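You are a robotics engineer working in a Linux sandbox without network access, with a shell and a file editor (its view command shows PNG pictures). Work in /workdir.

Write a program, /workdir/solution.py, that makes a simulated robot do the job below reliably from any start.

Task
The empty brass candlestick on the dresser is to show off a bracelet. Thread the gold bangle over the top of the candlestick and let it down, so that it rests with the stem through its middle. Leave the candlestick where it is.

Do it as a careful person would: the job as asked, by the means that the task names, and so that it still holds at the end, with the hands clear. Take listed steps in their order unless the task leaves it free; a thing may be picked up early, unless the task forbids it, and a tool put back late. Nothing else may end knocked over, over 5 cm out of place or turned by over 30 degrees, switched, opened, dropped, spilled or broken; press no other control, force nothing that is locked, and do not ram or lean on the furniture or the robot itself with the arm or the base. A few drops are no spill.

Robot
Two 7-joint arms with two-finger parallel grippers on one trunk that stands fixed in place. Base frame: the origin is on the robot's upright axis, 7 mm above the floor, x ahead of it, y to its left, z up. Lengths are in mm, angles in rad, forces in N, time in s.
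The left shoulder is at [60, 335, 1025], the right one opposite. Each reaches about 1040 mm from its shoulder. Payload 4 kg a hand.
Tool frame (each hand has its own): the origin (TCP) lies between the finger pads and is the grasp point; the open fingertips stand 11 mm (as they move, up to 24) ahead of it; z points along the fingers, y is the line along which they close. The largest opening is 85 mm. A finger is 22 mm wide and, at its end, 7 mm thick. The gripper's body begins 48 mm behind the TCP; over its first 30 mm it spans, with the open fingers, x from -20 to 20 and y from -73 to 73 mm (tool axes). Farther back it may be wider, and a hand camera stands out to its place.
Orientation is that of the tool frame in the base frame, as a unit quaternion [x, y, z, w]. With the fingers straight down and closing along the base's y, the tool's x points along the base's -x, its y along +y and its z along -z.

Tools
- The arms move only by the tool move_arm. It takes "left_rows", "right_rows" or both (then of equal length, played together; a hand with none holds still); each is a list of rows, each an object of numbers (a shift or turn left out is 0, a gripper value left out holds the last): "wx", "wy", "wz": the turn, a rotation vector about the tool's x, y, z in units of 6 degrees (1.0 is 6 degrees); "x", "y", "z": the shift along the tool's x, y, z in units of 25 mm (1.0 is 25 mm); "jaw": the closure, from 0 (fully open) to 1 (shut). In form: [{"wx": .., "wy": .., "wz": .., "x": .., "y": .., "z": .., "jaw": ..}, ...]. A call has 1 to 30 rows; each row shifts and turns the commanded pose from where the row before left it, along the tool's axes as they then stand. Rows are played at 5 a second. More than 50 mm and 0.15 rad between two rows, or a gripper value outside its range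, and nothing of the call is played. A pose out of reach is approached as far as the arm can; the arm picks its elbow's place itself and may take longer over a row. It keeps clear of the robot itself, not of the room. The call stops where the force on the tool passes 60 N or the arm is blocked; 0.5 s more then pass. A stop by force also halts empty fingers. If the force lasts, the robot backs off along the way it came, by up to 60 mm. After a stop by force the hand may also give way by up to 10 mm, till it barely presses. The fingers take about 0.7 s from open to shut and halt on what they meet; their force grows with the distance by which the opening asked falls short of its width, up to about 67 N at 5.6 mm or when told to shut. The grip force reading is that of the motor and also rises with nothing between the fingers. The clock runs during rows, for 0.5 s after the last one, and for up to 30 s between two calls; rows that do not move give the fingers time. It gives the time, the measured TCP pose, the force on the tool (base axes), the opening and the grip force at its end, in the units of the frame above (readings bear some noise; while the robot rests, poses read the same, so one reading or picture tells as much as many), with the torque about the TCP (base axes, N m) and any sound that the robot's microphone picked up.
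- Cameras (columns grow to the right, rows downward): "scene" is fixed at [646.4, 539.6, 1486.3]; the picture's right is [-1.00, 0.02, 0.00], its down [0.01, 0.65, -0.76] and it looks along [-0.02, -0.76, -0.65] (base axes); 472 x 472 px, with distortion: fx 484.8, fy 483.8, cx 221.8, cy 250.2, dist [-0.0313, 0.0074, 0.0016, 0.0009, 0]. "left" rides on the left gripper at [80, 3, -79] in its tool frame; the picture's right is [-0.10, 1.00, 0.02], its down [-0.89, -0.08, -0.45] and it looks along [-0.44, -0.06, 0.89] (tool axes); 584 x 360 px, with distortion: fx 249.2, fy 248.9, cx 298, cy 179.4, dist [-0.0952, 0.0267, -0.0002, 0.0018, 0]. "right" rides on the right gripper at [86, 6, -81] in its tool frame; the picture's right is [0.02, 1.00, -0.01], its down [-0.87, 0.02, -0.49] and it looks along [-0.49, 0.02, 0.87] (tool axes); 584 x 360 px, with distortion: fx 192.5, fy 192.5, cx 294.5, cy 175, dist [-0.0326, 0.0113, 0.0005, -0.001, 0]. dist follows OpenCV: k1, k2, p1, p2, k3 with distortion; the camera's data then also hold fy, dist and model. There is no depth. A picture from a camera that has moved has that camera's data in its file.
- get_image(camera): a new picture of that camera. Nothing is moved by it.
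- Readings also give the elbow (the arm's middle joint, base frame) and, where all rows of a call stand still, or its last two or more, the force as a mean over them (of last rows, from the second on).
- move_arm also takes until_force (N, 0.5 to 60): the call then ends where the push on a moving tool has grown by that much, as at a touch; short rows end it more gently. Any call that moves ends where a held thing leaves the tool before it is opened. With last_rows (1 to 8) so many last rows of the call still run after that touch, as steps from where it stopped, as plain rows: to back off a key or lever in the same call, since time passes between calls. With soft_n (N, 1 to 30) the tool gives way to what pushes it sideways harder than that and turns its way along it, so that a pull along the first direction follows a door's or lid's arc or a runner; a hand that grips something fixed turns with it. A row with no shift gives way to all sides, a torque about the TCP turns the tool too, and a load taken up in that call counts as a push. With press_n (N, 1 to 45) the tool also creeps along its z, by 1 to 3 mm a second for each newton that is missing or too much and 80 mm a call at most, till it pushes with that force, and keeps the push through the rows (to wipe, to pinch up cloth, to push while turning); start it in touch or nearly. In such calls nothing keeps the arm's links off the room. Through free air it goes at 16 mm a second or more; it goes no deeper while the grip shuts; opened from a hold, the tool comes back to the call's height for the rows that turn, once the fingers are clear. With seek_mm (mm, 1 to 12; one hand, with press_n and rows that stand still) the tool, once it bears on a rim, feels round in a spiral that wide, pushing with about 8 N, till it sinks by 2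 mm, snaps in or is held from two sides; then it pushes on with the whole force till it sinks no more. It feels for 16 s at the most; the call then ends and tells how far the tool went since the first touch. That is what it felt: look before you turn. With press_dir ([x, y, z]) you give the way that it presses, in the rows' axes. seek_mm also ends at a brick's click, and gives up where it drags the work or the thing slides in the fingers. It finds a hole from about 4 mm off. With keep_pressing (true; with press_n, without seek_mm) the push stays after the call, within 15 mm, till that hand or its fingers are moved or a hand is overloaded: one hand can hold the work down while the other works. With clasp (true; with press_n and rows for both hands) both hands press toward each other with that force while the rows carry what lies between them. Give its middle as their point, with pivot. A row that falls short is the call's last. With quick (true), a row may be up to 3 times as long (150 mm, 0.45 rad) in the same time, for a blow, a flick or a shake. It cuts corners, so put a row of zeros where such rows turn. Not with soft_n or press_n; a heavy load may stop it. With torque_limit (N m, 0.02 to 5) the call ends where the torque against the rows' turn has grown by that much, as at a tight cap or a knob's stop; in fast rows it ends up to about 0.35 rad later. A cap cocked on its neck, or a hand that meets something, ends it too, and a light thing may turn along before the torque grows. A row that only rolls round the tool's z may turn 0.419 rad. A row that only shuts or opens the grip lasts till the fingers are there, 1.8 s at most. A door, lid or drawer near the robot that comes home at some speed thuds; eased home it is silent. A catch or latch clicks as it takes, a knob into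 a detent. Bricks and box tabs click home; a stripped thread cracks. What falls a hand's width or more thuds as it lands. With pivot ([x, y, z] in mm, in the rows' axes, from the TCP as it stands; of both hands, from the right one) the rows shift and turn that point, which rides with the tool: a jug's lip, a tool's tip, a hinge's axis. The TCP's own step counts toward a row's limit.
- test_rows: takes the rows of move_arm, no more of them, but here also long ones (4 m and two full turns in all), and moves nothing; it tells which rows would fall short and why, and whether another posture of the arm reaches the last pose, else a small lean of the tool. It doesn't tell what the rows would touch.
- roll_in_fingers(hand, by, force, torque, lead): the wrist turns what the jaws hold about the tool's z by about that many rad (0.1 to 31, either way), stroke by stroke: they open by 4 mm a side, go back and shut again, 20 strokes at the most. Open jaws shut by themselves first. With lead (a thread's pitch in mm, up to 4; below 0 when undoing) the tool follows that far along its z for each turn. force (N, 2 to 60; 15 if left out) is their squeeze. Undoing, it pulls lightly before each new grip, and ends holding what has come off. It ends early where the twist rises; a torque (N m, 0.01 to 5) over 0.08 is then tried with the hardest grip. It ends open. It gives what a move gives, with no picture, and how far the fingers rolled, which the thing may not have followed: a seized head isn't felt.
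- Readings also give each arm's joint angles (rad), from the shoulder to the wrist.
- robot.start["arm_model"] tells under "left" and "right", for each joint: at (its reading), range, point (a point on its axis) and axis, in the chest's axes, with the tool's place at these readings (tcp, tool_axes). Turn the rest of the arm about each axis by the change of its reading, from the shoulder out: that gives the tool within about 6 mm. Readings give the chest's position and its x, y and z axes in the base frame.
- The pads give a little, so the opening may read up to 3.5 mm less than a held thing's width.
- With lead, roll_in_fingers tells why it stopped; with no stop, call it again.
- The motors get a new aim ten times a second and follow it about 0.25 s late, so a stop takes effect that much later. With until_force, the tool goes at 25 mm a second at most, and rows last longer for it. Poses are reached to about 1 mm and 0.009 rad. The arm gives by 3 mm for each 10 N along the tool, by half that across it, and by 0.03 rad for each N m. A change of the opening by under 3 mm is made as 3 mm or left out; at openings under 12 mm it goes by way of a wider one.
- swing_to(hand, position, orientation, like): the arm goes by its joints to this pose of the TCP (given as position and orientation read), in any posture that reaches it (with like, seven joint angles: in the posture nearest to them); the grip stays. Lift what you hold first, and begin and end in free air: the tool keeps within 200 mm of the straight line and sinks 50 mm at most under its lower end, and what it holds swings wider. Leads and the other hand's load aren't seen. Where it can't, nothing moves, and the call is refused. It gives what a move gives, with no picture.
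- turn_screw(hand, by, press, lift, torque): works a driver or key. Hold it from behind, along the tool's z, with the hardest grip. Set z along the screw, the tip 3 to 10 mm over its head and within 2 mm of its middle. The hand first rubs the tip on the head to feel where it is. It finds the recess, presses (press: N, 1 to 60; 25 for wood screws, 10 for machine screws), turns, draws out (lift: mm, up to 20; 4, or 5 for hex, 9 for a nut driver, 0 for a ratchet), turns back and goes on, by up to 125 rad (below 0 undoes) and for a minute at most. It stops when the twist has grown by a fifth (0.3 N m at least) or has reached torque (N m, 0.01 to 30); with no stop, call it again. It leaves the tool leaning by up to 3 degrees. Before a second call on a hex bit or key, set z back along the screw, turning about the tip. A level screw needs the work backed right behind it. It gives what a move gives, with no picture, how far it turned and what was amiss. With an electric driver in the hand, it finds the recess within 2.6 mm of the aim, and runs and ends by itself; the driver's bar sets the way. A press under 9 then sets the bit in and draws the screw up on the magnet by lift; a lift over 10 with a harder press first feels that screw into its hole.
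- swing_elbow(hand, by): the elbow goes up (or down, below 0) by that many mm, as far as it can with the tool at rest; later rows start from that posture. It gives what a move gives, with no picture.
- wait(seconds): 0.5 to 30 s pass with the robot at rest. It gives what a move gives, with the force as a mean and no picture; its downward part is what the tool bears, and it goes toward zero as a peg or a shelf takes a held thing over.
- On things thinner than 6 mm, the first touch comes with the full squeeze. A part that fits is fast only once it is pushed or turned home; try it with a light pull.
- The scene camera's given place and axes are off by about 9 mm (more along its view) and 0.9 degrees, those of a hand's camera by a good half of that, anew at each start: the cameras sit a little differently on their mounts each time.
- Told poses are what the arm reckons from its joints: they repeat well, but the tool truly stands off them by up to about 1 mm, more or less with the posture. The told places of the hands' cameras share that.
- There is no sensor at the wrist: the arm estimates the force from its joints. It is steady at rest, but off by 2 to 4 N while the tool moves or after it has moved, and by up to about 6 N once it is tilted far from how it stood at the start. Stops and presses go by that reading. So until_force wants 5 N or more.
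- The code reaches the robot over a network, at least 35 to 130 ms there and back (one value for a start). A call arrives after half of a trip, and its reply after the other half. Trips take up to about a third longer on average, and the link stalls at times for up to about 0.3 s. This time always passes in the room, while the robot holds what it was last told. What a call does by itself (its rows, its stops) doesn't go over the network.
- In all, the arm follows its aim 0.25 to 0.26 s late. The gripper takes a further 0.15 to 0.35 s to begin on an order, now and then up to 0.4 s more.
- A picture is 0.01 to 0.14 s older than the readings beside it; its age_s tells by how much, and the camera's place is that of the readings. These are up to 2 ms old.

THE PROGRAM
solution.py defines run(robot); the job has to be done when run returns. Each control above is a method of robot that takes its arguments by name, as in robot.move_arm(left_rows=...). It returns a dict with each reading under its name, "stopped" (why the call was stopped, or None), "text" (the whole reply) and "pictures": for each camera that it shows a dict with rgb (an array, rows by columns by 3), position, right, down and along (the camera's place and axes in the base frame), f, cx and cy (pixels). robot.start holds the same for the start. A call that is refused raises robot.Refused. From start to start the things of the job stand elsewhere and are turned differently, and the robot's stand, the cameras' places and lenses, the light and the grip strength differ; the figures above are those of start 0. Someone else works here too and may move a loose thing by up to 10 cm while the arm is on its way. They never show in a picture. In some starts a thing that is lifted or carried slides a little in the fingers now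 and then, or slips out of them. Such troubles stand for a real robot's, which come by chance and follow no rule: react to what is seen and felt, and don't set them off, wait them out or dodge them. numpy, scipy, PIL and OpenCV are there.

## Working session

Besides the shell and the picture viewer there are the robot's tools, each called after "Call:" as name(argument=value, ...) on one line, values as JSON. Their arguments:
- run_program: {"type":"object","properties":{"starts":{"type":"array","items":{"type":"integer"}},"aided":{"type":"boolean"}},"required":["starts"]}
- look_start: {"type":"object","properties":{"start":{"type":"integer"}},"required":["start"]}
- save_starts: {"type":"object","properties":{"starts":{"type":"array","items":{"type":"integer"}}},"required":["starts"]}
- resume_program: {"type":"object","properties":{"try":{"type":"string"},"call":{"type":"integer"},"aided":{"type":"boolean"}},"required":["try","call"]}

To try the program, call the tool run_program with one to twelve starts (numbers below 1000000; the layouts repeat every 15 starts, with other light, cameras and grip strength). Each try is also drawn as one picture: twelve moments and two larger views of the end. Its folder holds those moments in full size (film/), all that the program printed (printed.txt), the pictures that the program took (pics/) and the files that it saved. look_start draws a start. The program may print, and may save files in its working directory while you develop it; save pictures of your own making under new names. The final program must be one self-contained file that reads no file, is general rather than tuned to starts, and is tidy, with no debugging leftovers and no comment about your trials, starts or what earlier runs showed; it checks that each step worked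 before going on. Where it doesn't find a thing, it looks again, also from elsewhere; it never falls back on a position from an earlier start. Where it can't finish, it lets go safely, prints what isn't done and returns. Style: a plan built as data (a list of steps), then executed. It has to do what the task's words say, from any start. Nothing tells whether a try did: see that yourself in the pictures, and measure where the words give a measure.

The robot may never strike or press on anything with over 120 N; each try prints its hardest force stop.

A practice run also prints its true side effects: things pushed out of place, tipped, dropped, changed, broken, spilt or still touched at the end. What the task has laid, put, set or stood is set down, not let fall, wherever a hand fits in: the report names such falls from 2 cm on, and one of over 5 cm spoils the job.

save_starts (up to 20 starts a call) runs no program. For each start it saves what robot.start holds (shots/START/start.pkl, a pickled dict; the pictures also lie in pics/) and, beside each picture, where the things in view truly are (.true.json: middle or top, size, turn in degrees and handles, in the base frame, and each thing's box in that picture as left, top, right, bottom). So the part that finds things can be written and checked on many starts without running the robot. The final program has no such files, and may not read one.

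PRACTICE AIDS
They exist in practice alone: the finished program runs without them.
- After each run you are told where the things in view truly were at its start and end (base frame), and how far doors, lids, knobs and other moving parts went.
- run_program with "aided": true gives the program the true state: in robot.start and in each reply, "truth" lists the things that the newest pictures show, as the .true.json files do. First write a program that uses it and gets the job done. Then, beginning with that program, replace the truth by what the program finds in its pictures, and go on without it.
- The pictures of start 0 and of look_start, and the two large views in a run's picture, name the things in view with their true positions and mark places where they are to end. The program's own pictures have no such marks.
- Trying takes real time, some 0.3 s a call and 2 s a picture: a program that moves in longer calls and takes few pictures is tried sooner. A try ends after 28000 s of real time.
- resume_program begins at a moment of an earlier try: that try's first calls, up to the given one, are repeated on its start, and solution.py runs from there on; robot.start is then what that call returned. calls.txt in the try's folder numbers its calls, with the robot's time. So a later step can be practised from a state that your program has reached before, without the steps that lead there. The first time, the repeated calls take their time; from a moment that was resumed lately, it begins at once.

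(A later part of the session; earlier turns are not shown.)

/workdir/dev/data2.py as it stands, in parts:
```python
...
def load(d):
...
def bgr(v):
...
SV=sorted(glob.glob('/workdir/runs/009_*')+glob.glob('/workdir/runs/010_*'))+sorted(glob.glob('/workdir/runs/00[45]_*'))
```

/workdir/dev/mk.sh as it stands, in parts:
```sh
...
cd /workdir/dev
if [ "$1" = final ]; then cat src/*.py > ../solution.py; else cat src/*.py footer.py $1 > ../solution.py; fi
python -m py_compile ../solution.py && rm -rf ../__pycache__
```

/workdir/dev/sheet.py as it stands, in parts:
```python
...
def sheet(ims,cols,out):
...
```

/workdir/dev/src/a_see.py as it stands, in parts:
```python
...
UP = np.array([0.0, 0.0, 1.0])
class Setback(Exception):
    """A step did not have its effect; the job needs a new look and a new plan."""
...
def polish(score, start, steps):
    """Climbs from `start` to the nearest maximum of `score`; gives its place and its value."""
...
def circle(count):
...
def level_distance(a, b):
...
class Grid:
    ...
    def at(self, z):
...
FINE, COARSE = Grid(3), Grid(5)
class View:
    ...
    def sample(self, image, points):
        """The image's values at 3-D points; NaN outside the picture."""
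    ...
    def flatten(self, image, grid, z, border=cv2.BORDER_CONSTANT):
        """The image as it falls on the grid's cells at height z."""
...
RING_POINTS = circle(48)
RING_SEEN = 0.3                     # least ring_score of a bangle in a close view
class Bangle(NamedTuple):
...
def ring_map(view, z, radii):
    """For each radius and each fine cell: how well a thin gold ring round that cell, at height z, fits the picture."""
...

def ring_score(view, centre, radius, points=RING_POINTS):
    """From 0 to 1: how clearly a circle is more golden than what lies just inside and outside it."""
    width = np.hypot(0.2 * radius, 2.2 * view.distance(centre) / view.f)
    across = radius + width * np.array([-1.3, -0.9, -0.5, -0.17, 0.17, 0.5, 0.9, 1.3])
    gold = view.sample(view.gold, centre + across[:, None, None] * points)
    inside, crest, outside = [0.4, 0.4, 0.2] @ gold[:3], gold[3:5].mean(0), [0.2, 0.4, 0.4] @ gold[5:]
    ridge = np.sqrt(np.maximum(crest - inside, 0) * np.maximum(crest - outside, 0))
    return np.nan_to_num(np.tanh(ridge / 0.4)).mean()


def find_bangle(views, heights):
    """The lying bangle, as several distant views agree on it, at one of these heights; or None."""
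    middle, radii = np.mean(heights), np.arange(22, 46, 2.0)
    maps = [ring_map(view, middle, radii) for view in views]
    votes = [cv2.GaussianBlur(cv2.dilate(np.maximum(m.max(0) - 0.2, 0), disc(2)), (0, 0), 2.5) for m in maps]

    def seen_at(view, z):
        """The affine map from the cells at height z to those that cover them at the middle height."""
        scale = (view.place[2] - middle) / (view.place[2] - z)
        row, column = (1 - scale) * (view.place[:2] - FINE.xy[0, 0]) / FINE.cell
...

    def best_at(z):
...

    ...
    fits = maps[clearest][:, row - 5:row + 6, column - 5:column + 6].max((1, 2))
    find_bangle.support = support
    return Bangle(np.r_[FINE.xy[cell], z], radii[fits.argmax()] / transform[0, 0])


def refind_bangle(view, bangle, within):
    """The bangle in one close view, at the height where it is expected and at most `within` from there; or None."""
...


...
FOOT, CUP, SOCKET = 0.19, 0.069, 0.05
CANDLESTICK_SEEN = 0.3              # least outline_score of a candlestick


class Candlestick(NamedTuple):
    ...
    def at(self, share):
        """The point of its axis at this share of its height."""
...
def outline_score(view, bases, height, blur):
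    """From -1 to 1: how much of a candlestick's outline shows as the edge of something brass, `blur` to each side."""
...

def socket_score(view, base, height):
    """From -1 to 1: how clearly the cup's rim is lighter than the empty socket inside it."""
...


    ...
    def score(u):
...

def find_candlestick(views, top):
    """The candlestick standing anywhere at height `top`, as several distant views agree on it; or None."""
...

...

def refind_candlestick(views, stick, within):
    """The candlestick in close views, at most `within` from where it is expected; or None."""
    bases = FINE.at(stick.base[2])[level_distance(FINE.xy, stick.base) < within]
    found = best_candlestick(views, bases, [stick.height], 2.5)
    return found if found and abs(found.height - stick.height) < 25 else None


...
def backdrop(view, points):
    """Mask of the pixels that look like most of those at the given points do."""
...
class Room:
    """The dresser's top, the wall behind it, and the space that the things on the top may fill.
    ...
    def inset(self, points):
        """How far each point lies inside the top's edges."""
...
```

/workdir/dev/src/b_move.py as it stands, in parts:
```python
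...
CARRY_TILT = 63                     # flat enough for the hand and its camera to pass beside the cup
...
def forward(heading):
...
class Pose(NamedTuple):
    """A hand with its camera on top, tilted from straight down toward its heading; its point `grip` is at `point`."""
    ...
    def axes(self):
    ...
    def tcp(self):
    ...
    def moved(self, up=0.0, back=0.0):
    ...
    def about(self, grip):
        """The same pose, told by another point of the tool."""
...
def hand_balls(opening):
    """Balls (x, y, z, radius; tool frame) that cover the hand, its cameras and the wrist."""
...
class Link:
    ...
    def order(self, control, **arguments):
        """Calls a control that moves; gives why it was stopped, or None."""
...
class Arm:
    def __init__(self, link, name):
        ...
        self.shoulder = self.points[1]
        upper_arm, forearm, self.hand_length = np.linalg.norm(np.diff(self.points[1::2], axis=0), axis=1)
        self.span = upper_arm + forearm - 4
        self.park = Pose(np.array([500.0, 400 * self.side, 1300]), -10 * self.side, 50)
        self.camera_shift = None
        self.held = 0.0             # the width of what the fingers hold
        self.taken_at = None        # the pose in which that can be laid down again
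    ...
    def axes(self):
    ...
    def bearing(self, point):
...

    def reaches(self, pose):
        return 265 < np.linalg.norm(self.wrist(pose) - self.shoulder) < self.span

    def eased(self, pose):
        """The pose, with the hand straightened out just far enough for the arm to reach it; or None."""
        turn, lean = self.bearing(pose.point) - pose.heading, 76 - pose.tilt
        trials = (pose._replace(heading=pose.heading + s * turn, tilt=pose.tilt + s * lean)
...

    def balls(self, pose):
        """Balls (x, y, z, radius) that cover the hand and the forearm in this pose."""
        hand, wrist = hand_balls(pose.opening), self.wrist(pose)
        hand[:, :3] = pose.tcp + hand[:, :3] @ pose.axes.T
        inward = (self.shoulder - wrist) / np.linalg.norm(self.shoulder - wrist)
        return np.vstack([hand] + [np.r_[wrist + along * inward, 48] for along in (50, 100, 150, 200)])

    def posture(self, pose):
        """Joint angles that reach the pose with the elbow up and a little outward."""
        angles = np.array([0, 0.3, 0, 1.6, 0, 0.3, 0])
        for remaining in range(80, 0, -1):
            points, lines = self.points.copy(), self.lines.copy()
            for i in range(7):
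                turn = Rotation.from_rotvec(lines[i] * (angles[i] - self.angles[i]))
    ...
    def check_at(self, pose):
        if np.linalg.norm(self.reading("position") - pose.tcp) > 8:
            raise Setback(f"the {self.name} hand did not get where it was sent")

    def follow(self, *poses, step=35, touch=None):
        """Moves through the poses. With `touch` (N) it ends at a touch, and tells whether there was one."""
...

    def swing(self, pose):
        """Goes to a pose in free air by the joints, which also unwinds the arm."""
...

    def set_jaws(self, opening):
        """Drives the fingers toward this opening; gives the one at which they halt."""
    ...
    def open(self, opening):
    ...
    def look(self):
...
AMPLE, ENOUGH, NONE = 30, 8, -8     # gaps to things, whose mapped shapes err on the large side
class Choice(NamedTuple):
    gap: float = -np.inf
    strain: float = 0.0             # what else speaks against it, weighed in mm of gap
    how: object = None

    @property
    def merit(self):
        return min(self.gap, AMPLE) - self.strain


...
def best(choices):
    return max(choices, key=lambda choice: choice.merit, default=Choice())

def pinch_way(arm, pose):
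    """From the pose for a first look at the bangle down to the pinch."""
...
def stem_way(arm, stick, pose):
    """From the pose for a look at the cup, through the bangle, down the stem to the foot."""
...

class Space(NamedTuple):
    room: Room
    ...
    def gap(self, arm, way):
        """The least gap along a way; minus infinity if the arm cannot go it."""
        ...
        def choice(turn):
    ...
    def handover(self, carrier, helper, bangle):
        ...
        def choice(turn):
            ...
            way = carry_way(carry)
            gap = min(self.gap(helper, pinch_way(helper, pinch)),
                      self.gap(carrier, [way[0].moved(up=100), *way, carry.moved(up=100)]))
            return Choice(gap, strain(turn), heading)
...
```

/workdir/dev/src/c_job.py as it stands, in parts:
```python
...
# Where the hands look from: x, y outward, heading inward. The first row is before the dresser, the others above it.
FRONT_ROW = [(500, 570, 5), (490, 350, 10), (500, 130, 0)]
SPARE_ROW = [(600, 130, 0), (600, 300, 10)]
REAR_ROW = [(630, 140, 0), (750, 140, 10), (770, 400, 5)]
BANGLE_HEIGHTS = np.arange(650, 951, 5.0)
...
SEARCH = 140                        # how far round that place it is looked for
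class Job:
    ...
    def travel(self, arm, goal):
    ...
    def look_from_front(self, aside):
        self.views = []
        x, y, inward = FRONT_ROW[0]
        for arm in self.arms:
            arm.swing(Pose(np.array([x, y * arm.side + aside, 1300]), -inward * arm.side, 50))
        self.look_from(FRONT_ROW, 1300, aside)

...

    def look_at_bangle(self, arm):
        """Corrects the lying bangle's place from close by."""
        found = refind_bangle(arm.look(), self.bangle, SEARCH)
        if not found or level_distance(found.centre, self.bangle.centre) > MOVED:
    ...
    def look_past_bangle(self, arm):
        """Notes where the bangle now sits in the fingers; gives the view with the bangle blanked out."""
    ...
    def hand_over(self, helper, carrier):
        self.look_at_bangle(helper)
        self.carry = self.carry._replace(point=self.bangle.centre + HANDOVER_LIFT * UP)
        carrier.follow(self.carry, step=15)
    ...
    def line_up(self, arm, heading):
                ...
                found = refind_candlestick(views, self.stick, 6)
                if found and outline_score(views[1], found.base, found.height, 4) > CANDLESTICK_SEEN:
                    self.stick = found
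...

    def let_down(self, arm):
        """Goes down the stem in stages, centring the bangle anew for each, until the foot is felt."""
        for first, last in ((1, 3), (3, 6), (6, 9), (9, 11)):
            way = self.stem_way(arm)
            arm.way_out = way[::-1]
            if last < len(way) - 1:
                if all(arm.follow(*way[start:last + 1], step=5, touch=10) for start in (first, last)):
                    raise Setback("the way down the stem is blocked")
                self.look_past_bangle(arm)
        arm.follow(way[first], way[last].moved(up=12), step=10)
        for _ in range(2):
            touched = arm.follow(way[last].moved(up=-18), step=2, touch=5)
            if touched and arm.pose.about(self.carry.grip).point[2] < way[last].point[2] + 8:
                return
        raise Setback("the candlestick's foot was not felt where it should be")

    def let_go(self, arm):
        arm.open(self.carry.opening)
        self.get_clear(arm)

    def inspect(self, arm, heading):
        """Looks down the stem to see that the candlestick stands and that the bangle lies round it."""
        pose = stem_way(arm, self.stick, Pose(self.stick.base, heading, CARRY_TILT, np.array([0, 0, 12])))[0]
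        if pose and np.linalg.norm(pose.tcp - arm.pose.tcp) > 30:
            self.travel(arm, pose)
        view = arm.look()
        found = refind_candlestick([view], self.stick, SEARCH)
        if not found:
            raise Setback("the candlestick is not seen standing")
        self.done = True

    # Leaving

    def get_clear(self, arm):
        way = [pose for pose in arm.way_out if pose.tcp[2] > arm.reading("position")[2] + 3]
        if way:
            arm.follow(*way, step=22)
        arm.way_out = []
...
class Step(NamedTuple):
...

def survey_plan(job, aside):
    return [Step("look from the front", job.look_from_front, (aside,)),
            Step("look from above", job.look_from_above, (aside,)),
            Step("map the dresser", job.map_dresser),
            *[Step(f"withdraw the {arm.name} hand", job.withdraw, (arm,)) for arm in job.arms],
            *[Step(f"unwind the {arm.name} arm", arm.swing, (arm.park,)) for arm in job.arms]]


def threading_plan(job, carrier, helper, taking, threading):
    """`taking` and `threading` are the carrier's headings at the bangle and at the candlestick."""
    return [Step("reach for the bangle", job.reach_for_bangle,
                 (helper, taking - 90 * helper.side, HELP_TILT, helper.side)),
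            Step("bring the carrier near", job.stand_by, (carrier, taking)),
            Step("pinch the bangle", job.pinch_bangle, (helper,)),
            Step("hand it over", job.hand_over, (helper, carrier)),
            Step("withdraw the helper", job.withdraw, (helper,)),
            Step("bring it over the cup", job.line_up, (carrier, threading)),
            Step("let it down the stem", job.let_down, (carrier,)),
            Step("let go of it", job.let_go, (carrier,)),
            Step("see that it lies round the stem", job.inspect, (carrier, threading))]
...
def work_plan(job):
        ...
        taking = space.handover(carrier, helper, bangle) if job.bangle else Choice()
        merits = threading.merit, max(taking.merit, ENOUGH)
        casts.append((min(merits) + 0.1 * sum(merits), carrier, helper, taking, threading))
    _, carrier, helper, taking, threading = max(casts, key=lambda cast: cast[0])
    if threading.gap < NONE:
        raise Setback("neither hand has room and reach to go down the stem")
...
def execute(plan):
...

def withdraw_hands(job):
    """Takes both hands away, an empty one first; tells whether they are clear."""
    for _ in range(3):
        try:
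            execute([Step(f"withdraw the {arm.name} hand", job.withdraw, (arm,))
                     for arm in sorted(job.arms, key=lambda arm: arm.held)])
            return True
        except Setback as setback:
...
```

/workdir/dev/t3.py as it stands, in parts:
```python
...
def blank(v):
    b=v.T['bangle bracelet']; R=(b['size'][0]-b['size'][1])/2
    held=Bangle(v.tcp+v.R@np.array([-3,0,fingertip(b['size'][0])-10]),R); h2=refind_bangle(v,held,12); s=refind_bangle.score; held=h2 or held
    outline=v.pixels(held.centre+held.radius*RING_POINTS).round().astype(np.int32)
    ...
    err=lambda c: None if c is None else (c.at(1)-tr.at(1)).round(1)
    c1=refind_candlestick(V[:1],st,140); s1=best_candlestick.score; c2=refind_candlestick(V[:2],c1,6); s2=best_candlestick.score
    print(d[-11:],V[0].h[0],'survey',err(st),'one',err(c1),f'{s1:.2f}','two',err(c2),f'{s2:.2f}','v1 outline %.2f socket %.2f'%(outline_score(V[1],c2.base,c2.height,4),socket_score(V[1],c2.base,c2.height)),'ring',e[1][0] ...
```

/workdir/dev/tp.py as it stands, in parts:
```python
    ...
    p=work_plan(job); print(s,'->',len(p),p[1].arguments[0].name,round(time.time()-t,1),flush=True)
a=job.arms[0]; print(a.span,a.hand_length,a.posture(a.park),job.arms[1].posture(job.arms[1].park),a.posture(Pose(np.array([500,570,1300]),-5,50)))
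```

```bash
cd /workdir/dev && cp -r src src_v1 && python - <<'E'
import re
def sub(f,a,b,n=1):
    s=open(f).read(); assert s.count(a)==n,(f,a,s.count(a)); open(f,'w').write(s.replace(a,b))
def between(f,a,z,b):
    s=open(f).read(); i=s.index(a); j=s.index(z,i); open(f,'w').write(s[:i]+b+s[j:])
A,B,C='src/a_see.py','src/b_move.py','src/c_job.py'
sub(A,"    find_bangle.support = support\n","")
sub(A,"def ring_score(view, centre, radius, points=RING_POINTS):","def ring_score(view, centre, radius):")
sub(A,"across[:, None, None] * points)","across[:, None, None] * RING_POINTS)")
between(A,"def refind_bangle(","\n\n# ----",'''def refind_bangle(view, bangle, within, leeway=0.14):
    """The bangle in one close view, at its expected height and at most `within` from its expected place; or None.

    Its size may be off by about the share `leeway`.
    """
    radii = bangle.radius * np.linspace(1 - leeway, 1 + leeway, 5)
    fits = ring_map(view, bangle.centre[2], radii)
    fits[:, level_distance(FINE.xy, bangle.centre) > within] = -1
    size, row, column = np.unravel_index(fits.argmax(), fits.shape)
    (x, y, radius), score = polish(lambda u: ring_score(view, np.r_[u[:2], bangle.centre[2]], u[2]),
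                                   [*FINE.xy[row, column], radii[size]], [1.5, 1.5, 7 * leeway])
    return Bangle(np.array([x, y, bangle.centre[2]]), radius) if score > RING_SEEN else None
''')
sub(A,"CANDLESTICK_SEEN = 0.3              # least outline_score of a candlestick\n","CANDLESTICK_SEEN = 0.3              # least candlestick_score of a candlestick\nCOLLAR_SEEN = 0.7                   # least collar_score of a bangle that lies round the stem\n")
between(A,"def socket_score(","def find_candlestick(",'''def candlestick_score(view, bases, height, blur):
    """The outline_score, and a smaller part for how clearly the cup's rim is lighter than the empty socket."""
    cups = np.asarray(bases)[..., None, :] + height * UP
    rim, hole = (view.sample(view.light, cups + (SOCKET * height + off) * circle(16)) for off in (1.5, -1.5))
    return outline_score(view, bases, height, blur) + 0.3 * np.nan_to_num(np.tanh((rim - hole) / 0.4)).mean(-1)


def collar_score(view, stick):
    """Up to 1: how clearly a light ring with shade just inside it lies on the foot, where the stem does not hide it."""
    away = (stick.base - view.place)[:2]
    arc = RING_POINTS[RING_POINTS[:, :2] @ away < 0.6 * np.linalg.norm(away)] * stick.height
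    centres = stick.at(0.065) + np.mgrid[-14:15, -14:15, 0:1].reshape(3, -1).T[:, None]

    def fit(radius):
        crest, shade = (view.sample(view.light, centres + share * radius * arc) for share in (1, 0.83))
        return np.nan_to_num(np.tanh((crest - shade) / 0.2)).mean(1).max()

    return max(map(fit, np.linspace(0.14, 0.175, 6)))


def best_candlestick(views, bases, heights, blur):
    """The candlestick that fits the views best, searched from these places and heights; or None."""
    def search(score, places, sizes, width):
        fits = np.array([sum(score(view, places, size, width) for view in views) for size in sizes])
        size, place = np.unravel_index(fits.argmax(), fits.shape)
        return places[place], sizes[size]

    def fit(u):
        return np.mean([candlestick_score(view, np.r_[u[:2], base[2]], u[2], blur) for view in views])

    if not len(bases):
        return None
    base, height = search(outline_score, bases, heights, 2 * blur)
    near = base + np.mgrid[-10:11:2, -10:11:2, 0:1].reshape(3, -1).T
    base, height = search(candlestick_score, near, height + np.arange(-10, 11, 5), blur)
    (x, y, height), score = polish(fit, [*base[:2], height], [1, 1, 3])
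    return Candlestick(np.array([x, y, base[2]]), height) if score > CANDLESTICK_SEEN else None


''')
sub(A,"    found = best_candlestick(views, bases, [stick.height], 2.5)\n    return found if found and abs(found.height - stick.height) < 25 else None\n","    return best_candlestick(views, bases, [stick.height], 2.5)\n")

sub(B,"""        upper_arm, forearm, self.hand_length = np.linalg.norm(np.diff(self.points[1::2], axis=0), axis=1)
        self.span = upper_arm + forearm - 4
        self.park = Pose(np.array([500.0, 400 * self.side, 1300]), -10 * self.side, 50)
        self.camera_shift = None
""","""        self.upper_arm, self.forearm, self.hand_length = np.linalg.norm(np.diff(self.points[1::2], axis=0), axis=1)
        self.park = Pose(np.array([520.0, 350 * self.side, 1300]), -10 * self.side, 20)
        self.camera_shift = None
        self.missed = []            # places that the wrist was sent to and did not get to
""")
between(B,"    def reaches(","    def eased(",'''    def reaches(self, pose):
        wrist = self.wrist(pose)
        return (265 < np.linalg.norm(wrist - self.shoulder) < self.upper_arm + self.forearm - 4
                and all(np.linalg.norm(wrist - place) > 30 for place in self.missed))

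''')
between(B,"    def balls(","    def posture(",'''    def balls(self, pose):
        """Balls (x, y, z, radius) that cover the hand, and the forearm with the elbow up or half to either side."""
        hand, wrist = hand_balls(pose.opening), self.wrist(pose)
        hand[:, :3] = pose.tcp + hand[:, :3] @ pose.axes.T
        span = np.linalg.norm(self.shoulder - wrist)
        inward, aside = (self.shoulder - wrist) / span, forward(self.bearing(wrist) - 90)
        bend = np.arccos(np.clip((span ** 2 + self.forearm ** 2 - self.upper_arm ** 2) / (2 * span * self.forearm),
                                 -1, 1))
        elbows = np.array([(0, 1), (0.7, 0.7), (-0.7, 0.7)]) @ [aside, np.cross(inward, aside)]
        lines = np.cos(bend) * inward + np.sin(bend) * elbows
        return np.vstack([hand] + [np.c_[wrist + along * lines, [48] * 3] for along in (50, 100, 150, 200)])

''')
sub(B,"angles = np.array([0, 0.3, 0, 1.6, 0, 0.3, 0])","angles = np.array([-0.5, 0.3, -1, 1, 0, 1.5, 0])")
sub(B,"""> 8:
            raise Setback(f"the {self.name} hand did not get""","""> 8:
            self.missed.append(self.wrist(pose))
            raise Setback(f"the {self.name} hand did not get""")
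between(B,"    def swing(","    def set_jaws(",'''    def unwind(self):
        """Swings through free air to the parking pose, in a posture from which all joints can go far either way."""
        self.link.order("swing_to", hand=self.name, position=self.park.tcp.tolist(),
                        orientation=Rotation.from_matrix(self.park.axes).as_quat().tolist(),
                        like=self.posture(self.park).tolist())
        self.check_at(self.park)

''')
sub(B,"class Space(NamedTuple):",'''def arms_gap(helper, pinch, carrier, carry):
    """The gap, seen from above, between the helper's arm and the carrier, which has to come down beside it."""
    line, balls = np.linspace(helper.wrist(pinch), helper.shoulder, 20), carrier.balls(carry)
    return (level_distance(balls[:, None], line) - balls[:, 3:]).min() - 70


class Space(NamedTuple):''')
sub(B,"""            gap = min(self.gap(helper, pinch_way(helper, pinch)),
""","""            gap = min(self.gap(helper, pinch_way(helper, pinch)), arms_gap(helper, pinch, carrier, way[0]),
""")

sub(C,"FRONT_ROW = [(500, 570, 5), (490, 350, 10), (500, 130, 0)]","FRONT_ROW = [(500, 130, 0), (500, 570, 5), (490, 350, 10)]")
sub(C,"REAR_ROW = [(630, 140, 0), (750, 140, 10), (770, 400, 5)]","REAR_ROW = [(770, 400, 5), (750, 140, 10), (630, 140, 0)]")
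sub(C,"""        x, y, inward = FRONT_ROW[0]
        for arm in self.arms:
            arm.swing(Pose(np.array([x, y * arm.side + aside, 1300]), -inward * arm.side, 50))
""","")
sub(C,'''    def look_at_bangle(self, arm):
        """Corrects the lying bangle's place from close by."""
        found = refind_bangle(arm.look(), self.bangle, SEARCH)''','''    def look_at_bangle(self, arm, **options):
        """Corrects the lying bangle's place from close by."""
        found = refind_bangle(arm.look(), self.bangle, SEARCH, **options)''')
sub(C,"        self.look_at_bangle(helper)\n","        self.look_at_bangle(helper, leeway=0)\n")
sub(C,"outline_score(views[1], found.base, found.height, 4)","candlestick_score(views[1], found.base, found.height, 4)")
between(C,"    def let_down(","    # Leaving",'''    def let_down(self, arm):
        """Goes down the stem in stages, and centres the bangle anew after each."""
        for first, last in ((1, 3), (3, 6), (6, 9)):
            way = self.stem_way(arm)
            arm.way_out = way[::-1]
            if arm.follow(*way[first:last + 1], step=5, touch=10):
                raise Setback("the way down the stem is blocked")
            self.look_past_bangle(arm)

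    def set_down(self, arm):
        """Feels for the foot. A touch that comes early counts only if it comes again."""
        *_, above, _, foot = self.stem_way(arm)
        arm.follow(above, foot.moved(up=14), step=5, touch=10)
        for allowance in (5, 13):
            touched = arm.follow(foot.moved(up=-18), step=2, touch=5)
            if touched and arm.pose.about(foot.grip).point[2] < foot.point[2] + allowance:
                return
        raise Setback("the candlestick's foot was not felt where it should be")

    def let_go(self, arm):
        arm.open(self.carry.opening)
        self.get_clear(arm)

    def inspect(self, arm, heading):
        """Looks down the stem to see that the candlestick stands and that the bangle lies round it."""
        for back in (35, 80, 130):
            pose = arm.eased(Pose(self.stick.at(1), heading, CARRY_TILT).moved(up=65, back=back))
            if pose:
                self.travel(arm, pose)
            view = arm.look()
            found = refind_candlestick([view], self.stick, SEARCH)
            if found and collar_score(view, found) > COLLAR_SEEN:
                self.done = True
                return
        raise Setback("no bangle shows on the foot of a standing candlestick")

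''')
between(C,"def survey_plan(","def threading_plan(",'''def survey_plan(job, aside):
    """`aside` shifts the places that the hands look from."""
    unwinding = [Step(f"unwind the {arm.name} arm", arm.unwind) for arm in job.arms]
    return [*unwinding,
            Step("look from the front", job.look_from_front, (aside,)),
            Step("look from above", job.look_from_above, (aside,)),
            Step("map the dresser", job.map_dresser),
            *leaving_plan(job),
            *unwinding]


def leaving_plan(job):
    """Takes both hands away, an empty one first."""
    return [Step(f"withdraw the {arm.name} hand", job.withdraw, (arm,))
            for arm in sorted(job.arms, key=lambda arm: arm.held)]


''')
sub(C,'''            Step("let go of it",''','''            Step("set it on the foot", job.set_down, (carrier,)),
            Step("let go of it",''')
between(C,"def withdraw_hands(","            return True",'''def withdraw_hands(job):
    """Tells whether the hands could be taken away."""
    for _ in range(3):
        try:
            execute(leaving_plan(job))
''')
s=open('footer.py').read(); s=re.sub(r", 'scores', \[.*?\)\)\], 'cpu'",", 'cpu'",s); open('footer.py','w').write(s)
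sub('t3.py',"s=refind_bangle.score","s=0"); sub('t3.py',"s1=best_candlestick.score","s1=candlestick_score(V[0],*c1,2.5)"); sub('t3.py',"s2=best_candlestick.score","s2=candlestick_score(V[1],*c2,4)")
sub('t3.py',"'v1 outline %.2f socket %.2f'%(outline_score(V[1],c2.base,c2.height,4),socket_score(V[1],c2.base,c2.height)),","")
s=open('tp.py').read(); s=s[:s.index('a=job.arms[0]')]+"a=job.arms[0]; print(a.posture(a.park))\n"; open('tp.py','w').write(s)
E
python t3.py "01[12]"; python tp.py
```

```text
011_start30 l survey [-3.2 -2.4  1.6] one [-1.3  0.   0.4] 0.69 two [-0.4 -0.8  0.1] 0.59 ring [0.5 0.  0.3] 0
011_start31 r survey [2.7 0.6 0.1] one [-0.9 -0.4 -0.3] 0.62 two [-0.5 -0.3 -0.9] 0.69 ring [ 0.8 -0.4  6. ] 0
011_start40 r survey [ 3.4  2.  -0.8] one [ 0.3 -0.1 -0.5] 0.61 two [-0.6  0.1  2. ] 0.67 ring [ 0.4  1.  -0. ] 0
/012_start0 r survey [0.  3.  7.9] one [ 1.2  1.4 -2.8] 0.69 two [ 1.3  1.1 -2.4] 0.72 ring [-0.6 -0.5  2.7] 0
/012_start1 r survey [-3.8  9.  -4.2] one [-1.1 -0.2  0.3] 0.76 two [-0.5 -0.6  0.1] 0.64 ring [0.8 0.3 2. ] 0
012_start11 r survey [-2.4 -2.7  5.5] one [-2.4 -0.9  4.9] 0.64 two [ 0.1 -0.1 -0.3] 0.63 ring [ 0.2 -0.3  1.9] 0
012_start12 l survey [-1.   2.7 -3.3] one [-0.9  1.1  2.2] 0.68 two [-0.5  1.1  1.5] 0.61 ring [0.3 0.  1.7] 0
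/012_start2 r survey [3.  0.4 4.4] one [1.6 1.  1.5] 0.63 two [ 2.2  0.9 -1.3] 0.67 ring [ 1.6  0.1 -0.3] 0
/012_start3 r survey [-0.3  0.8  2.4] one [-2.1  1.   3.9] 0.69 two [-0.5  0.2  0.3] 0.70 ring [0.2 0.7 1.8] 0
/012_start4 r survey [3.2 4.7 3.1] one [ 1.9  0.4 -1.1] 0.64 two [ 1.5  0.5 -0.7] 0.69 ring [1.  0.3 1. ] 0
/012_start6 l survey [4.5 2.7 2.2] one [-0.5  1.8  4. ] 0.63 two [-0.7  1.2  4.2] 0.57 ring [0.4 0.1 0.9] 0
/012_start7 r survey [1.  3.4 9.6] one [ 1.1  0.3 -1.3] 0.81 two [ 1.   0.3 -1.1] 0.61 ring [ 0.4 -0.5  1.6] 0
/012_start8 r survey [-6.3  1.6  7.2] one [-0.6  1.9  0.5] 0.71 two [-1.2  0.5  3. ] 0.59 ring [ 217.  -260.   215.8] 0
/012_start9 r survey [ 0.1 -3.3 -1.6] one [-0.2 -0.1 -0.9] 0.65 two [-0.2 -0.3 -0.9] 0.62 ring [-0.7 -0.3  4.9] 0
start15 | left thr 40 az -23 (-23) hand 19 az -20 (-25) | right thr 50 az 23 (23) hand 18 az 21 (26) -> 10 left 1.5
start16 | left thr -14 az -46 (-18) hand 40 az -24 (-24) | right thr 3 az 46 (22) hand 41 az 31 (31) -> 10 right 0.7
start17 | left thr 102 az -19 (-19) hand 15 az -45 (-15) | right thr 102 az 28 (28) hand 27 az 56 (36) -> 10 right 2.3
start18 | left thr 30 az -84 (-46) hand 36 az -66 (-26) | right thr 21 az -67 (3) hand 52 az 25 (25) -> 10 left 2.1
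start19 | left thr -inf az -103 (-33) hand 34 az -20 (-20) | right thr 16 az -12 (8) hand 55 az 36 (36) -> 10 right 0.9
start20 | left thr 28 az 36 (-30) hand 15 az -35 (-15) | right thr 31 az 38 (22) hand 8 az 7 (37) -> 10 left 1.3
start21 | left thr 102 az -17 (-17) hand 36 az -22 (-17) | right thr 102 az 31 (31) hand 51 az 38 (38) -> 10 left 0.9
start22 | left thr 87 az -46 (-46) hand 32 az -51 (-26) | right thr 92 az 5 (5) hand 54 az 29 (29) -> 10 right 2.2
start23 | left thr 33 az -37 (-25) hand 55 az -58 (-13) | right thr 30 az 21 (17) hand 48 az 39 (39) -> 10 right 1.3
start24 | left thr 30 az -19 (-49) hand 55 az -27 (-27) | right thr 50 az -3 (-3) hand 44 az 26 (26) -> 10 right 1.4
start25 | left thr 97 az -28 (-28) hand 55 az -26 (-26) | right thr 100 az 12 (12) hand 55 az 26 (26) -> 10 right 0.5
start26 | left thr 74 az -20 (-20) hand 55 az -23 (-23) | right thr 66 az 20 (20) hand 55 az 30 (30) -> 10 right 0.5
start27 | left thr 99 az -33 (-33) hand 23 az -10 (-20) | right thr 65 az 26 (26) hand 12 az -0 (35) -> 10 left 2.4
start28 | left thr -inf az -106 (-36) hand 38 az -25 (-25) | right thr 66 az 3 (3) hand 29 az 8 (28) -> 10 right 2.0
start29 | left thr 34 az -39 (-39) hand 55 az -23 (-23) | right thr 30 az -31 (3) hand 55 az 33 (33) -> 10 left 0.8
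[-0.68  0.31 -1.02  0.84  0.3   1.76  0.02]
```

```bash
cd /workdir/dev && cat hm.py && python hm.py "range(12)" 0 15
```

```text
from data2 import *
from sheet import sheet
def hmap(room):
    P=room.tree.data; H=np.zeros(COARSE.shape,np.float32); ij=((P[:,:2]-COARSE.xy[0,0])/5).round().astype(int); np.maximum.at(H,(ij[:,0],ij[:,1]),P[:,2]-room.top)
    im=cv2.applyColorMap((H/500*255).clip(0,255).astype(np.uint8),cv2.COLORMAP_TURBO); im[(H==0)]=(40,40,40); im[(H==0)&(room.inset(COARSE.xy)>0)]=(200,200,200)
    return im,H
if __name__=='__main__':
  ims=[]; n=eval(sys.argv[1])
  for d in SV[int(sys.argv[2]):int(sys.argv[3])]:
    V=[v for v in load(d) if v.tag=='sv']; V=[V[i] for i in n]; G=V[0].T['bangle bracelet']
    b=find_bangle(V,G['centre'][2]+np.arange(-30,31,5.)); top=b.centre[2]-2.8
    c=find_candlestick(V,top); t=time.time()
    room=Room(V,top,[(b.centre,b.radius+15)]+([(c.base,FOOT*c.height+12)] if c else [])); print(d[-8:],time.time()-t,room.tree.n,c is None)
    im,H=hmap(room); im=cv2.resize(im,None,fx=2,fy=2,interpolation=cv2.INTER_NEAREST)
    px=lambda p: tuple(int(v) for v in ((np.array(p[:2])-COARSE.xy[0,0])/2.5+.5)[::-1])
    cv2.circle(im,px(b.centre),12,(0,150,200),1)
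    if c: cv2.circle(im,px(c.base),15,(0,0,200),1)
    for x in V[-1].T.values(): cv2.drawMarker(im,px(x['centre']),(0,0,0),0,8)
    im=np.ascontiguousarray(im[::-1,::-1]); cv2.putText(im,d[-7:],(4,16),0,.55,(0,255,0),1); ims.append(im)
  sheet(ims,3,'a.png')
_start15 1.2579874992370605 52357 False
_start16 1.0990874767303467 7871 False
_start17 1.1572270393371582 68292 False
_start18 1.1328802108764648 101663 False
_start19 1.1068694591522217 15658 False
_start20 1.1063132286071777 9580 False
_start21 1.0890536308288574 5726 False
_start22 1.1784894466400146 23812 False
_start23 1.0598576068878174 10756 False
_start24 1.1697943210601807 187249 False
_start25 1.1293940544128418 5375 False
_start26 1.049543857574463 5638 False
_start27 1.0526530742645264 16321 False
_start28 1.1510217189788818 87974 False
_start29 1.0816388130187988 5529 False
```

View /workdir/dev/a.png

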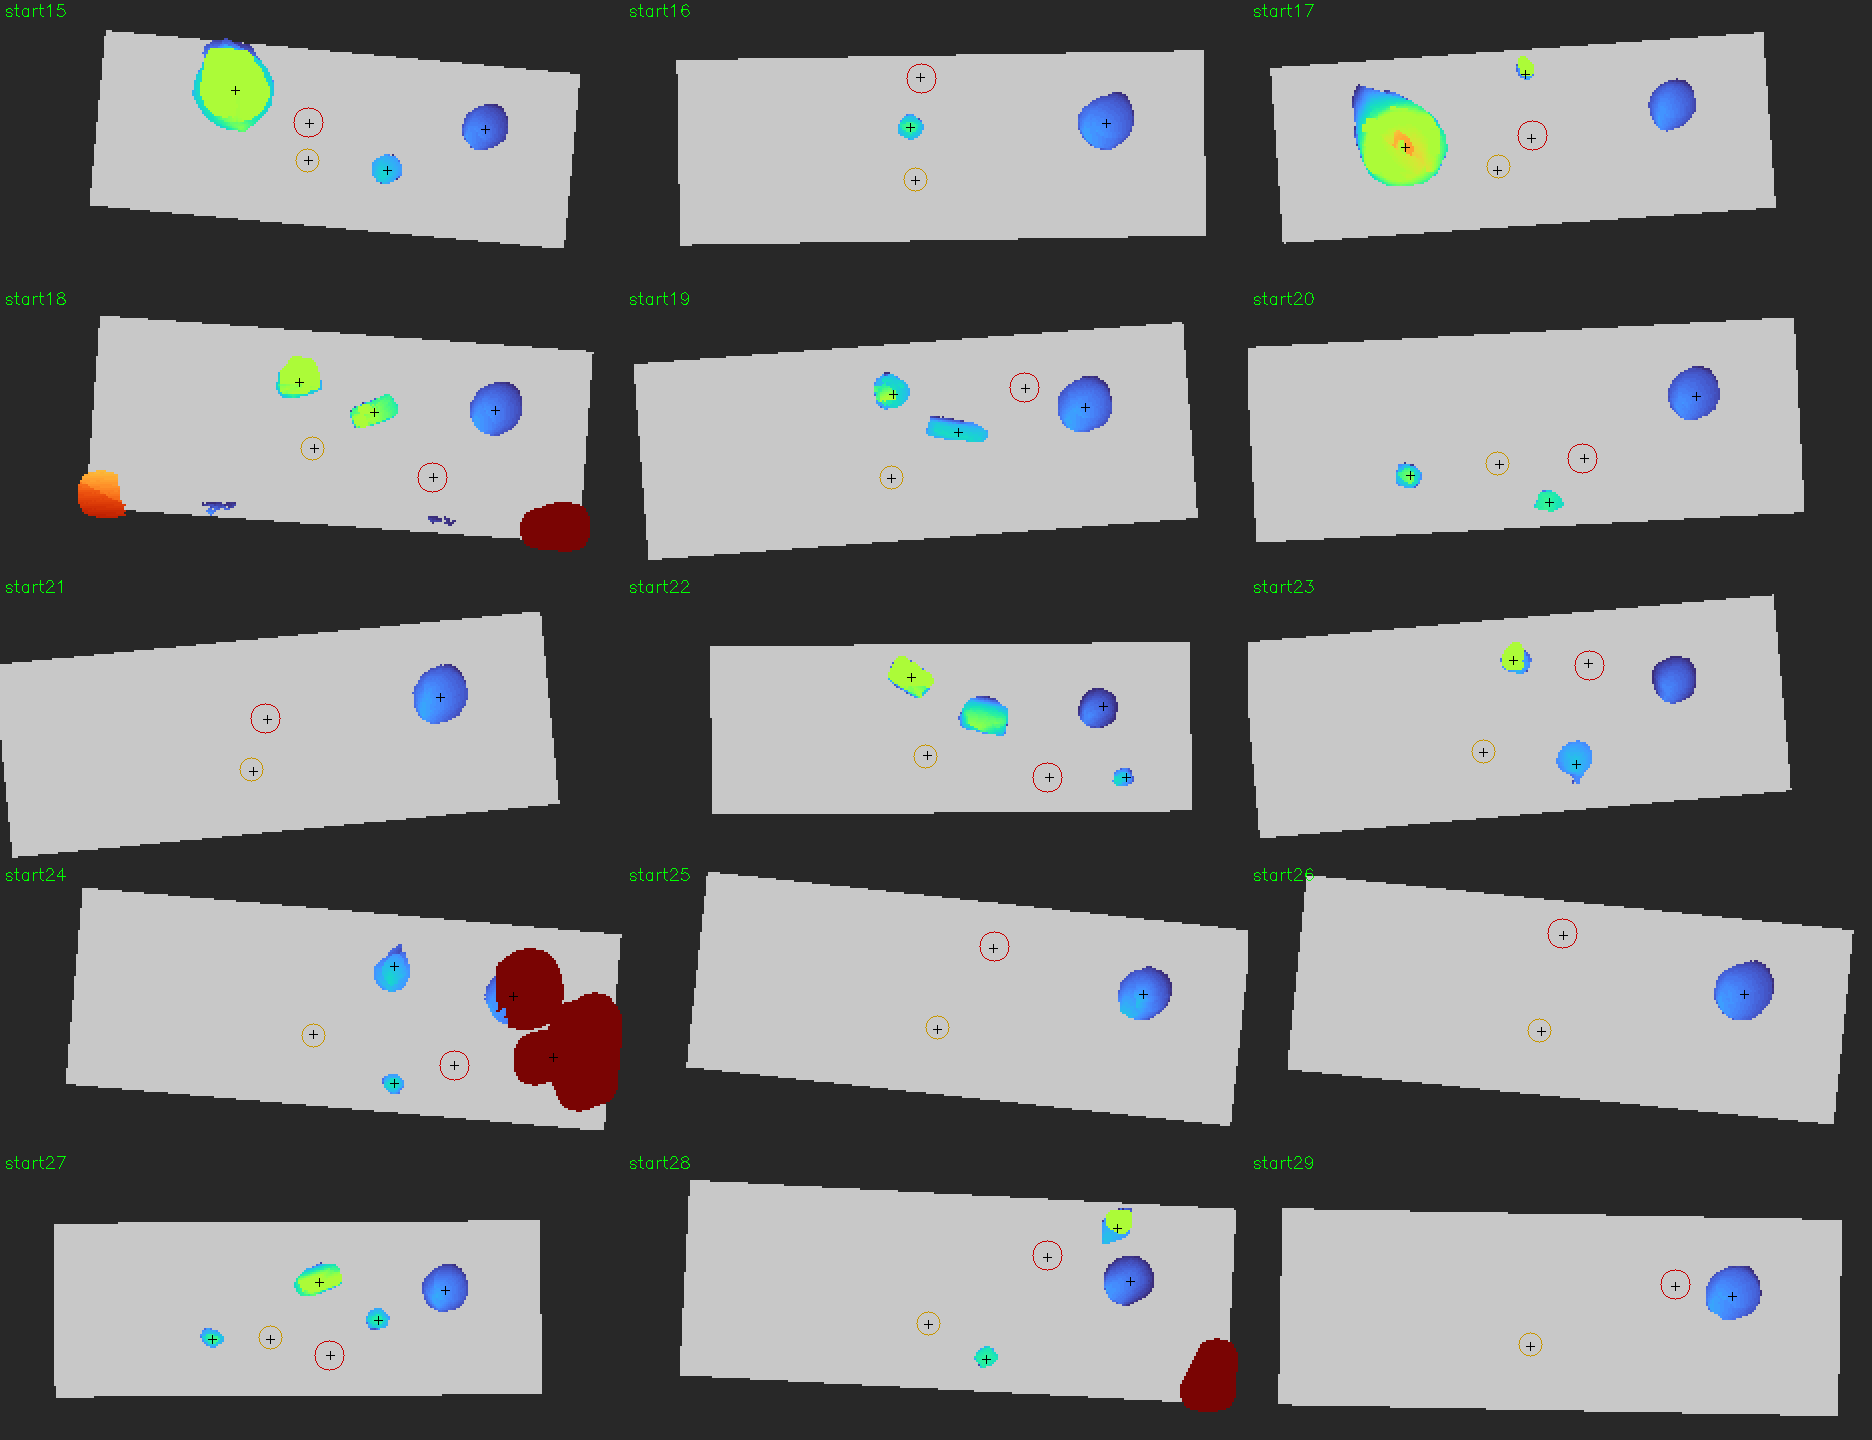

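```bash
cd /workdir/dev && cat > ed.py <<'E'
def sub(f,a,b,n=1):
    s=open(f).read(); assert s.count(a)==n,(f,a,s.count(a)); open(f,'w').write(s.replace(a,b))
def between(f,a,z,b):
    s=open(f).read(); i=s.index(a); j=s.index(z,i); open(f,'w').write(s[:i]+b+s[j:])
A,B,C='src/a_see.py','src/b_move.py','src/c_job.py'
E
python - <<'E'
from ed import *
sub(B,"""    strain: float = 0.0             # what else speaks against it, weighed in mm of gap
""","""    strain: float = 0.0             # what else speaks against it
""")
sub(B,"""    def merit(self):
        return min(self.gap, AMPLE) - self.strain
""","""    def cost(self):
        return max(AMPLE - self.gap, 0) ** 2 / AMPLE + self.strain
""")
sub(B,"return max(choices, key=lambda choice: choice.merit, default=Choice())","return min(choices, key=lambda choice: choice.cost, default=Choice())")
sub(C,"""        merits = threading.merit, max(taking.merit, ENOUGH)
        casts.append((min(merits) + 0.1 * sum(merits), carrier, helper, taking, threading))
    _, carrier, helper, taking, threading = max(casts, key=lambda cast: cast[0])
""","""        casts.append((threading.cost + min(taking.cost, Choice(ENOUGH).cost), carrier, helper, taking, threading))
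    _, carrier, helper, taking, threading = min(casts, key=lambda cast: cast[0])
""")
E
python tp.py
```

```text
start15 | left thr 40 az -23 (-23) hand 19 az -20 (-25) | right thr 50 az 23 (23) hand 18 az 21 (26) -> 10 left 1.6
start16 | left thr -14 az -46 (-18) hand 40 az -24 (-24) | right thr 3 az 46 (22) hand 41 az 31 (31) -> 10 right 0.7
start17 | left thr 102 az -19 (-19) hand 15 az -45 (-15) | right thr 102 az 28 (28) hand 24 az 46 (36) -> 10 right 2.2
start18 | left thr 26 az -78 (-46) hand 23 az -51 (-26) | right thr 21 az -67 (3) hand 52 az 25 (25) -> 10 left 2.2
start19 | left thr -inf az -103 (-33) hand 34 az -20 (-20) | right thr 16 az -12 (8) hand 55 az 36 (36) -> 10 right 0.9
start20 | left thr 26 az 34 (-30) hand 15 az -35 (-15) | right thr 29 az 36 (22) hand 8 az 7 (37) -> 10 right 1.2
start21 | left thr 102 az -17 (-17) hand 29 az -17 (-17) | right thr 102 az 31 (31) hand 51 az 38 (38) -> 10 left 0.9
start22 | left thr 87 az -46 (-46) hand 26 az -46 (-26) | right thr 92 az 5 (5) hand 54 az 29 (29) -> 10 right 2.2
start23 | left thr 33 az -37 (-25) hand 55 az -58 (-13) | right thr 30 az 21 (17) hand 48 az 39 (39) -> 10 right 1.3
start24 | left thr 28 az -21 (-49) hand 55 az -27 (-27) | right thr 50 az -3 (-3) hand 44 az 26 (26) -> 10 right 1.4
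start25 | left thr 97 az -28 (-28) hand 55 az -26 (-26) | right thr 100 az 12 (12) hand 55 az 26 (26) -> 10 right 0.5
start26 | left thr 74 az -20 (-20) hand 55 az -23 (-23) | right thr 66 az 20 (20) hand 55 az 30 (30) -> 10 right 0.5
start27 | left thr 99 az -33 (-33) hand 23 az -10 (-20) | right thr 65 az 26 (26) hand 12 az -0 (35) -> 10 left 2.4
start28 | left thr -inf az -106 (-36) hand 38 az -25 (-25) | right thr 66 az 3 (3) hand 29 az 8 (28) -> 10 right 2.0
start29 | left thr 34 az -39 (-39) hand 55 az -23 (-23) | right thr 28 az -27 (3) hand 55 az 33 (33) -> 10 left 0.8
[-0.68  0.31 -1.02  0.84  0.3   1.76  0.02]
```

```bash
cd /workdir/dev && cat > edge.py <<'E'
from data2 import *
from sheet import sheet
ims=[]
for d in [SV[i] for i in (0,3,4,6,7,9,12,13)]:
    V=[v for v in load(d) if v.tag=='sv']; G=V[0].T['bangle bracelet']
    b=find_bangle(V,G['centre'][2]+np.arange(-30,31,5.)); top=b.centre[2]-2.8
    room=Room(V,top,[]); hs=[np.array(x['handles'][0][:2])@room.axes[0] for x in V[-1].T.values() if 'handles' in x]
    print(d[-8:],room.low,room.high,np.round(hs))
    middle = np.mgrid[640:960:16, -450:451:25, top:top + 0.5].reshape(3, -1).T
    n=sum(v.flatten(backdrop(v,middle),FINE,top)>.5 for v in V)
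    row=[V[3].flatten(bgr(V[3]),FINE,top)[:110],cv2.applyColorMap((np.minimum(n,6)*42).astype(np.uint8),cv2.COLORMAP_TURBO)[:110]]
    for im in row: im[np.abs(room.inset(FINE.xy)[:110])<1.5]=(255,0,255)
    im=np.hstack([cv2.resize(r[::-1,::-1],None,fx=1.7,fy=1.7) for r in row]); cv2.putText(im,d[-7:],(4,16),0,.55,(0,255,0),1); ims.append(im)
sheet(ims,1,'a.png')
E
python edge.py
```

```text
_start15 [ 590.73 -581.48] [1030.18  610.59] []
_start18 [ 566.53 -630.63] [1047.44  605.82] []
_start19 [ 530.57 -699.17] [1021.84  678.05] []
_start21 [ 524.37 -675.35] [1008.39  698.7 ] []
_start22 [ 565.02 -646.41] [986.69 553.26] []
_start24 [ 551.61 -687.84] [1044.75  663.8 ] []
_start27 [ 548.11 -579.3 ] [982.76 636.73] []
_start28 [ 564.5  -698.21] [1053.47  669.91] []
```

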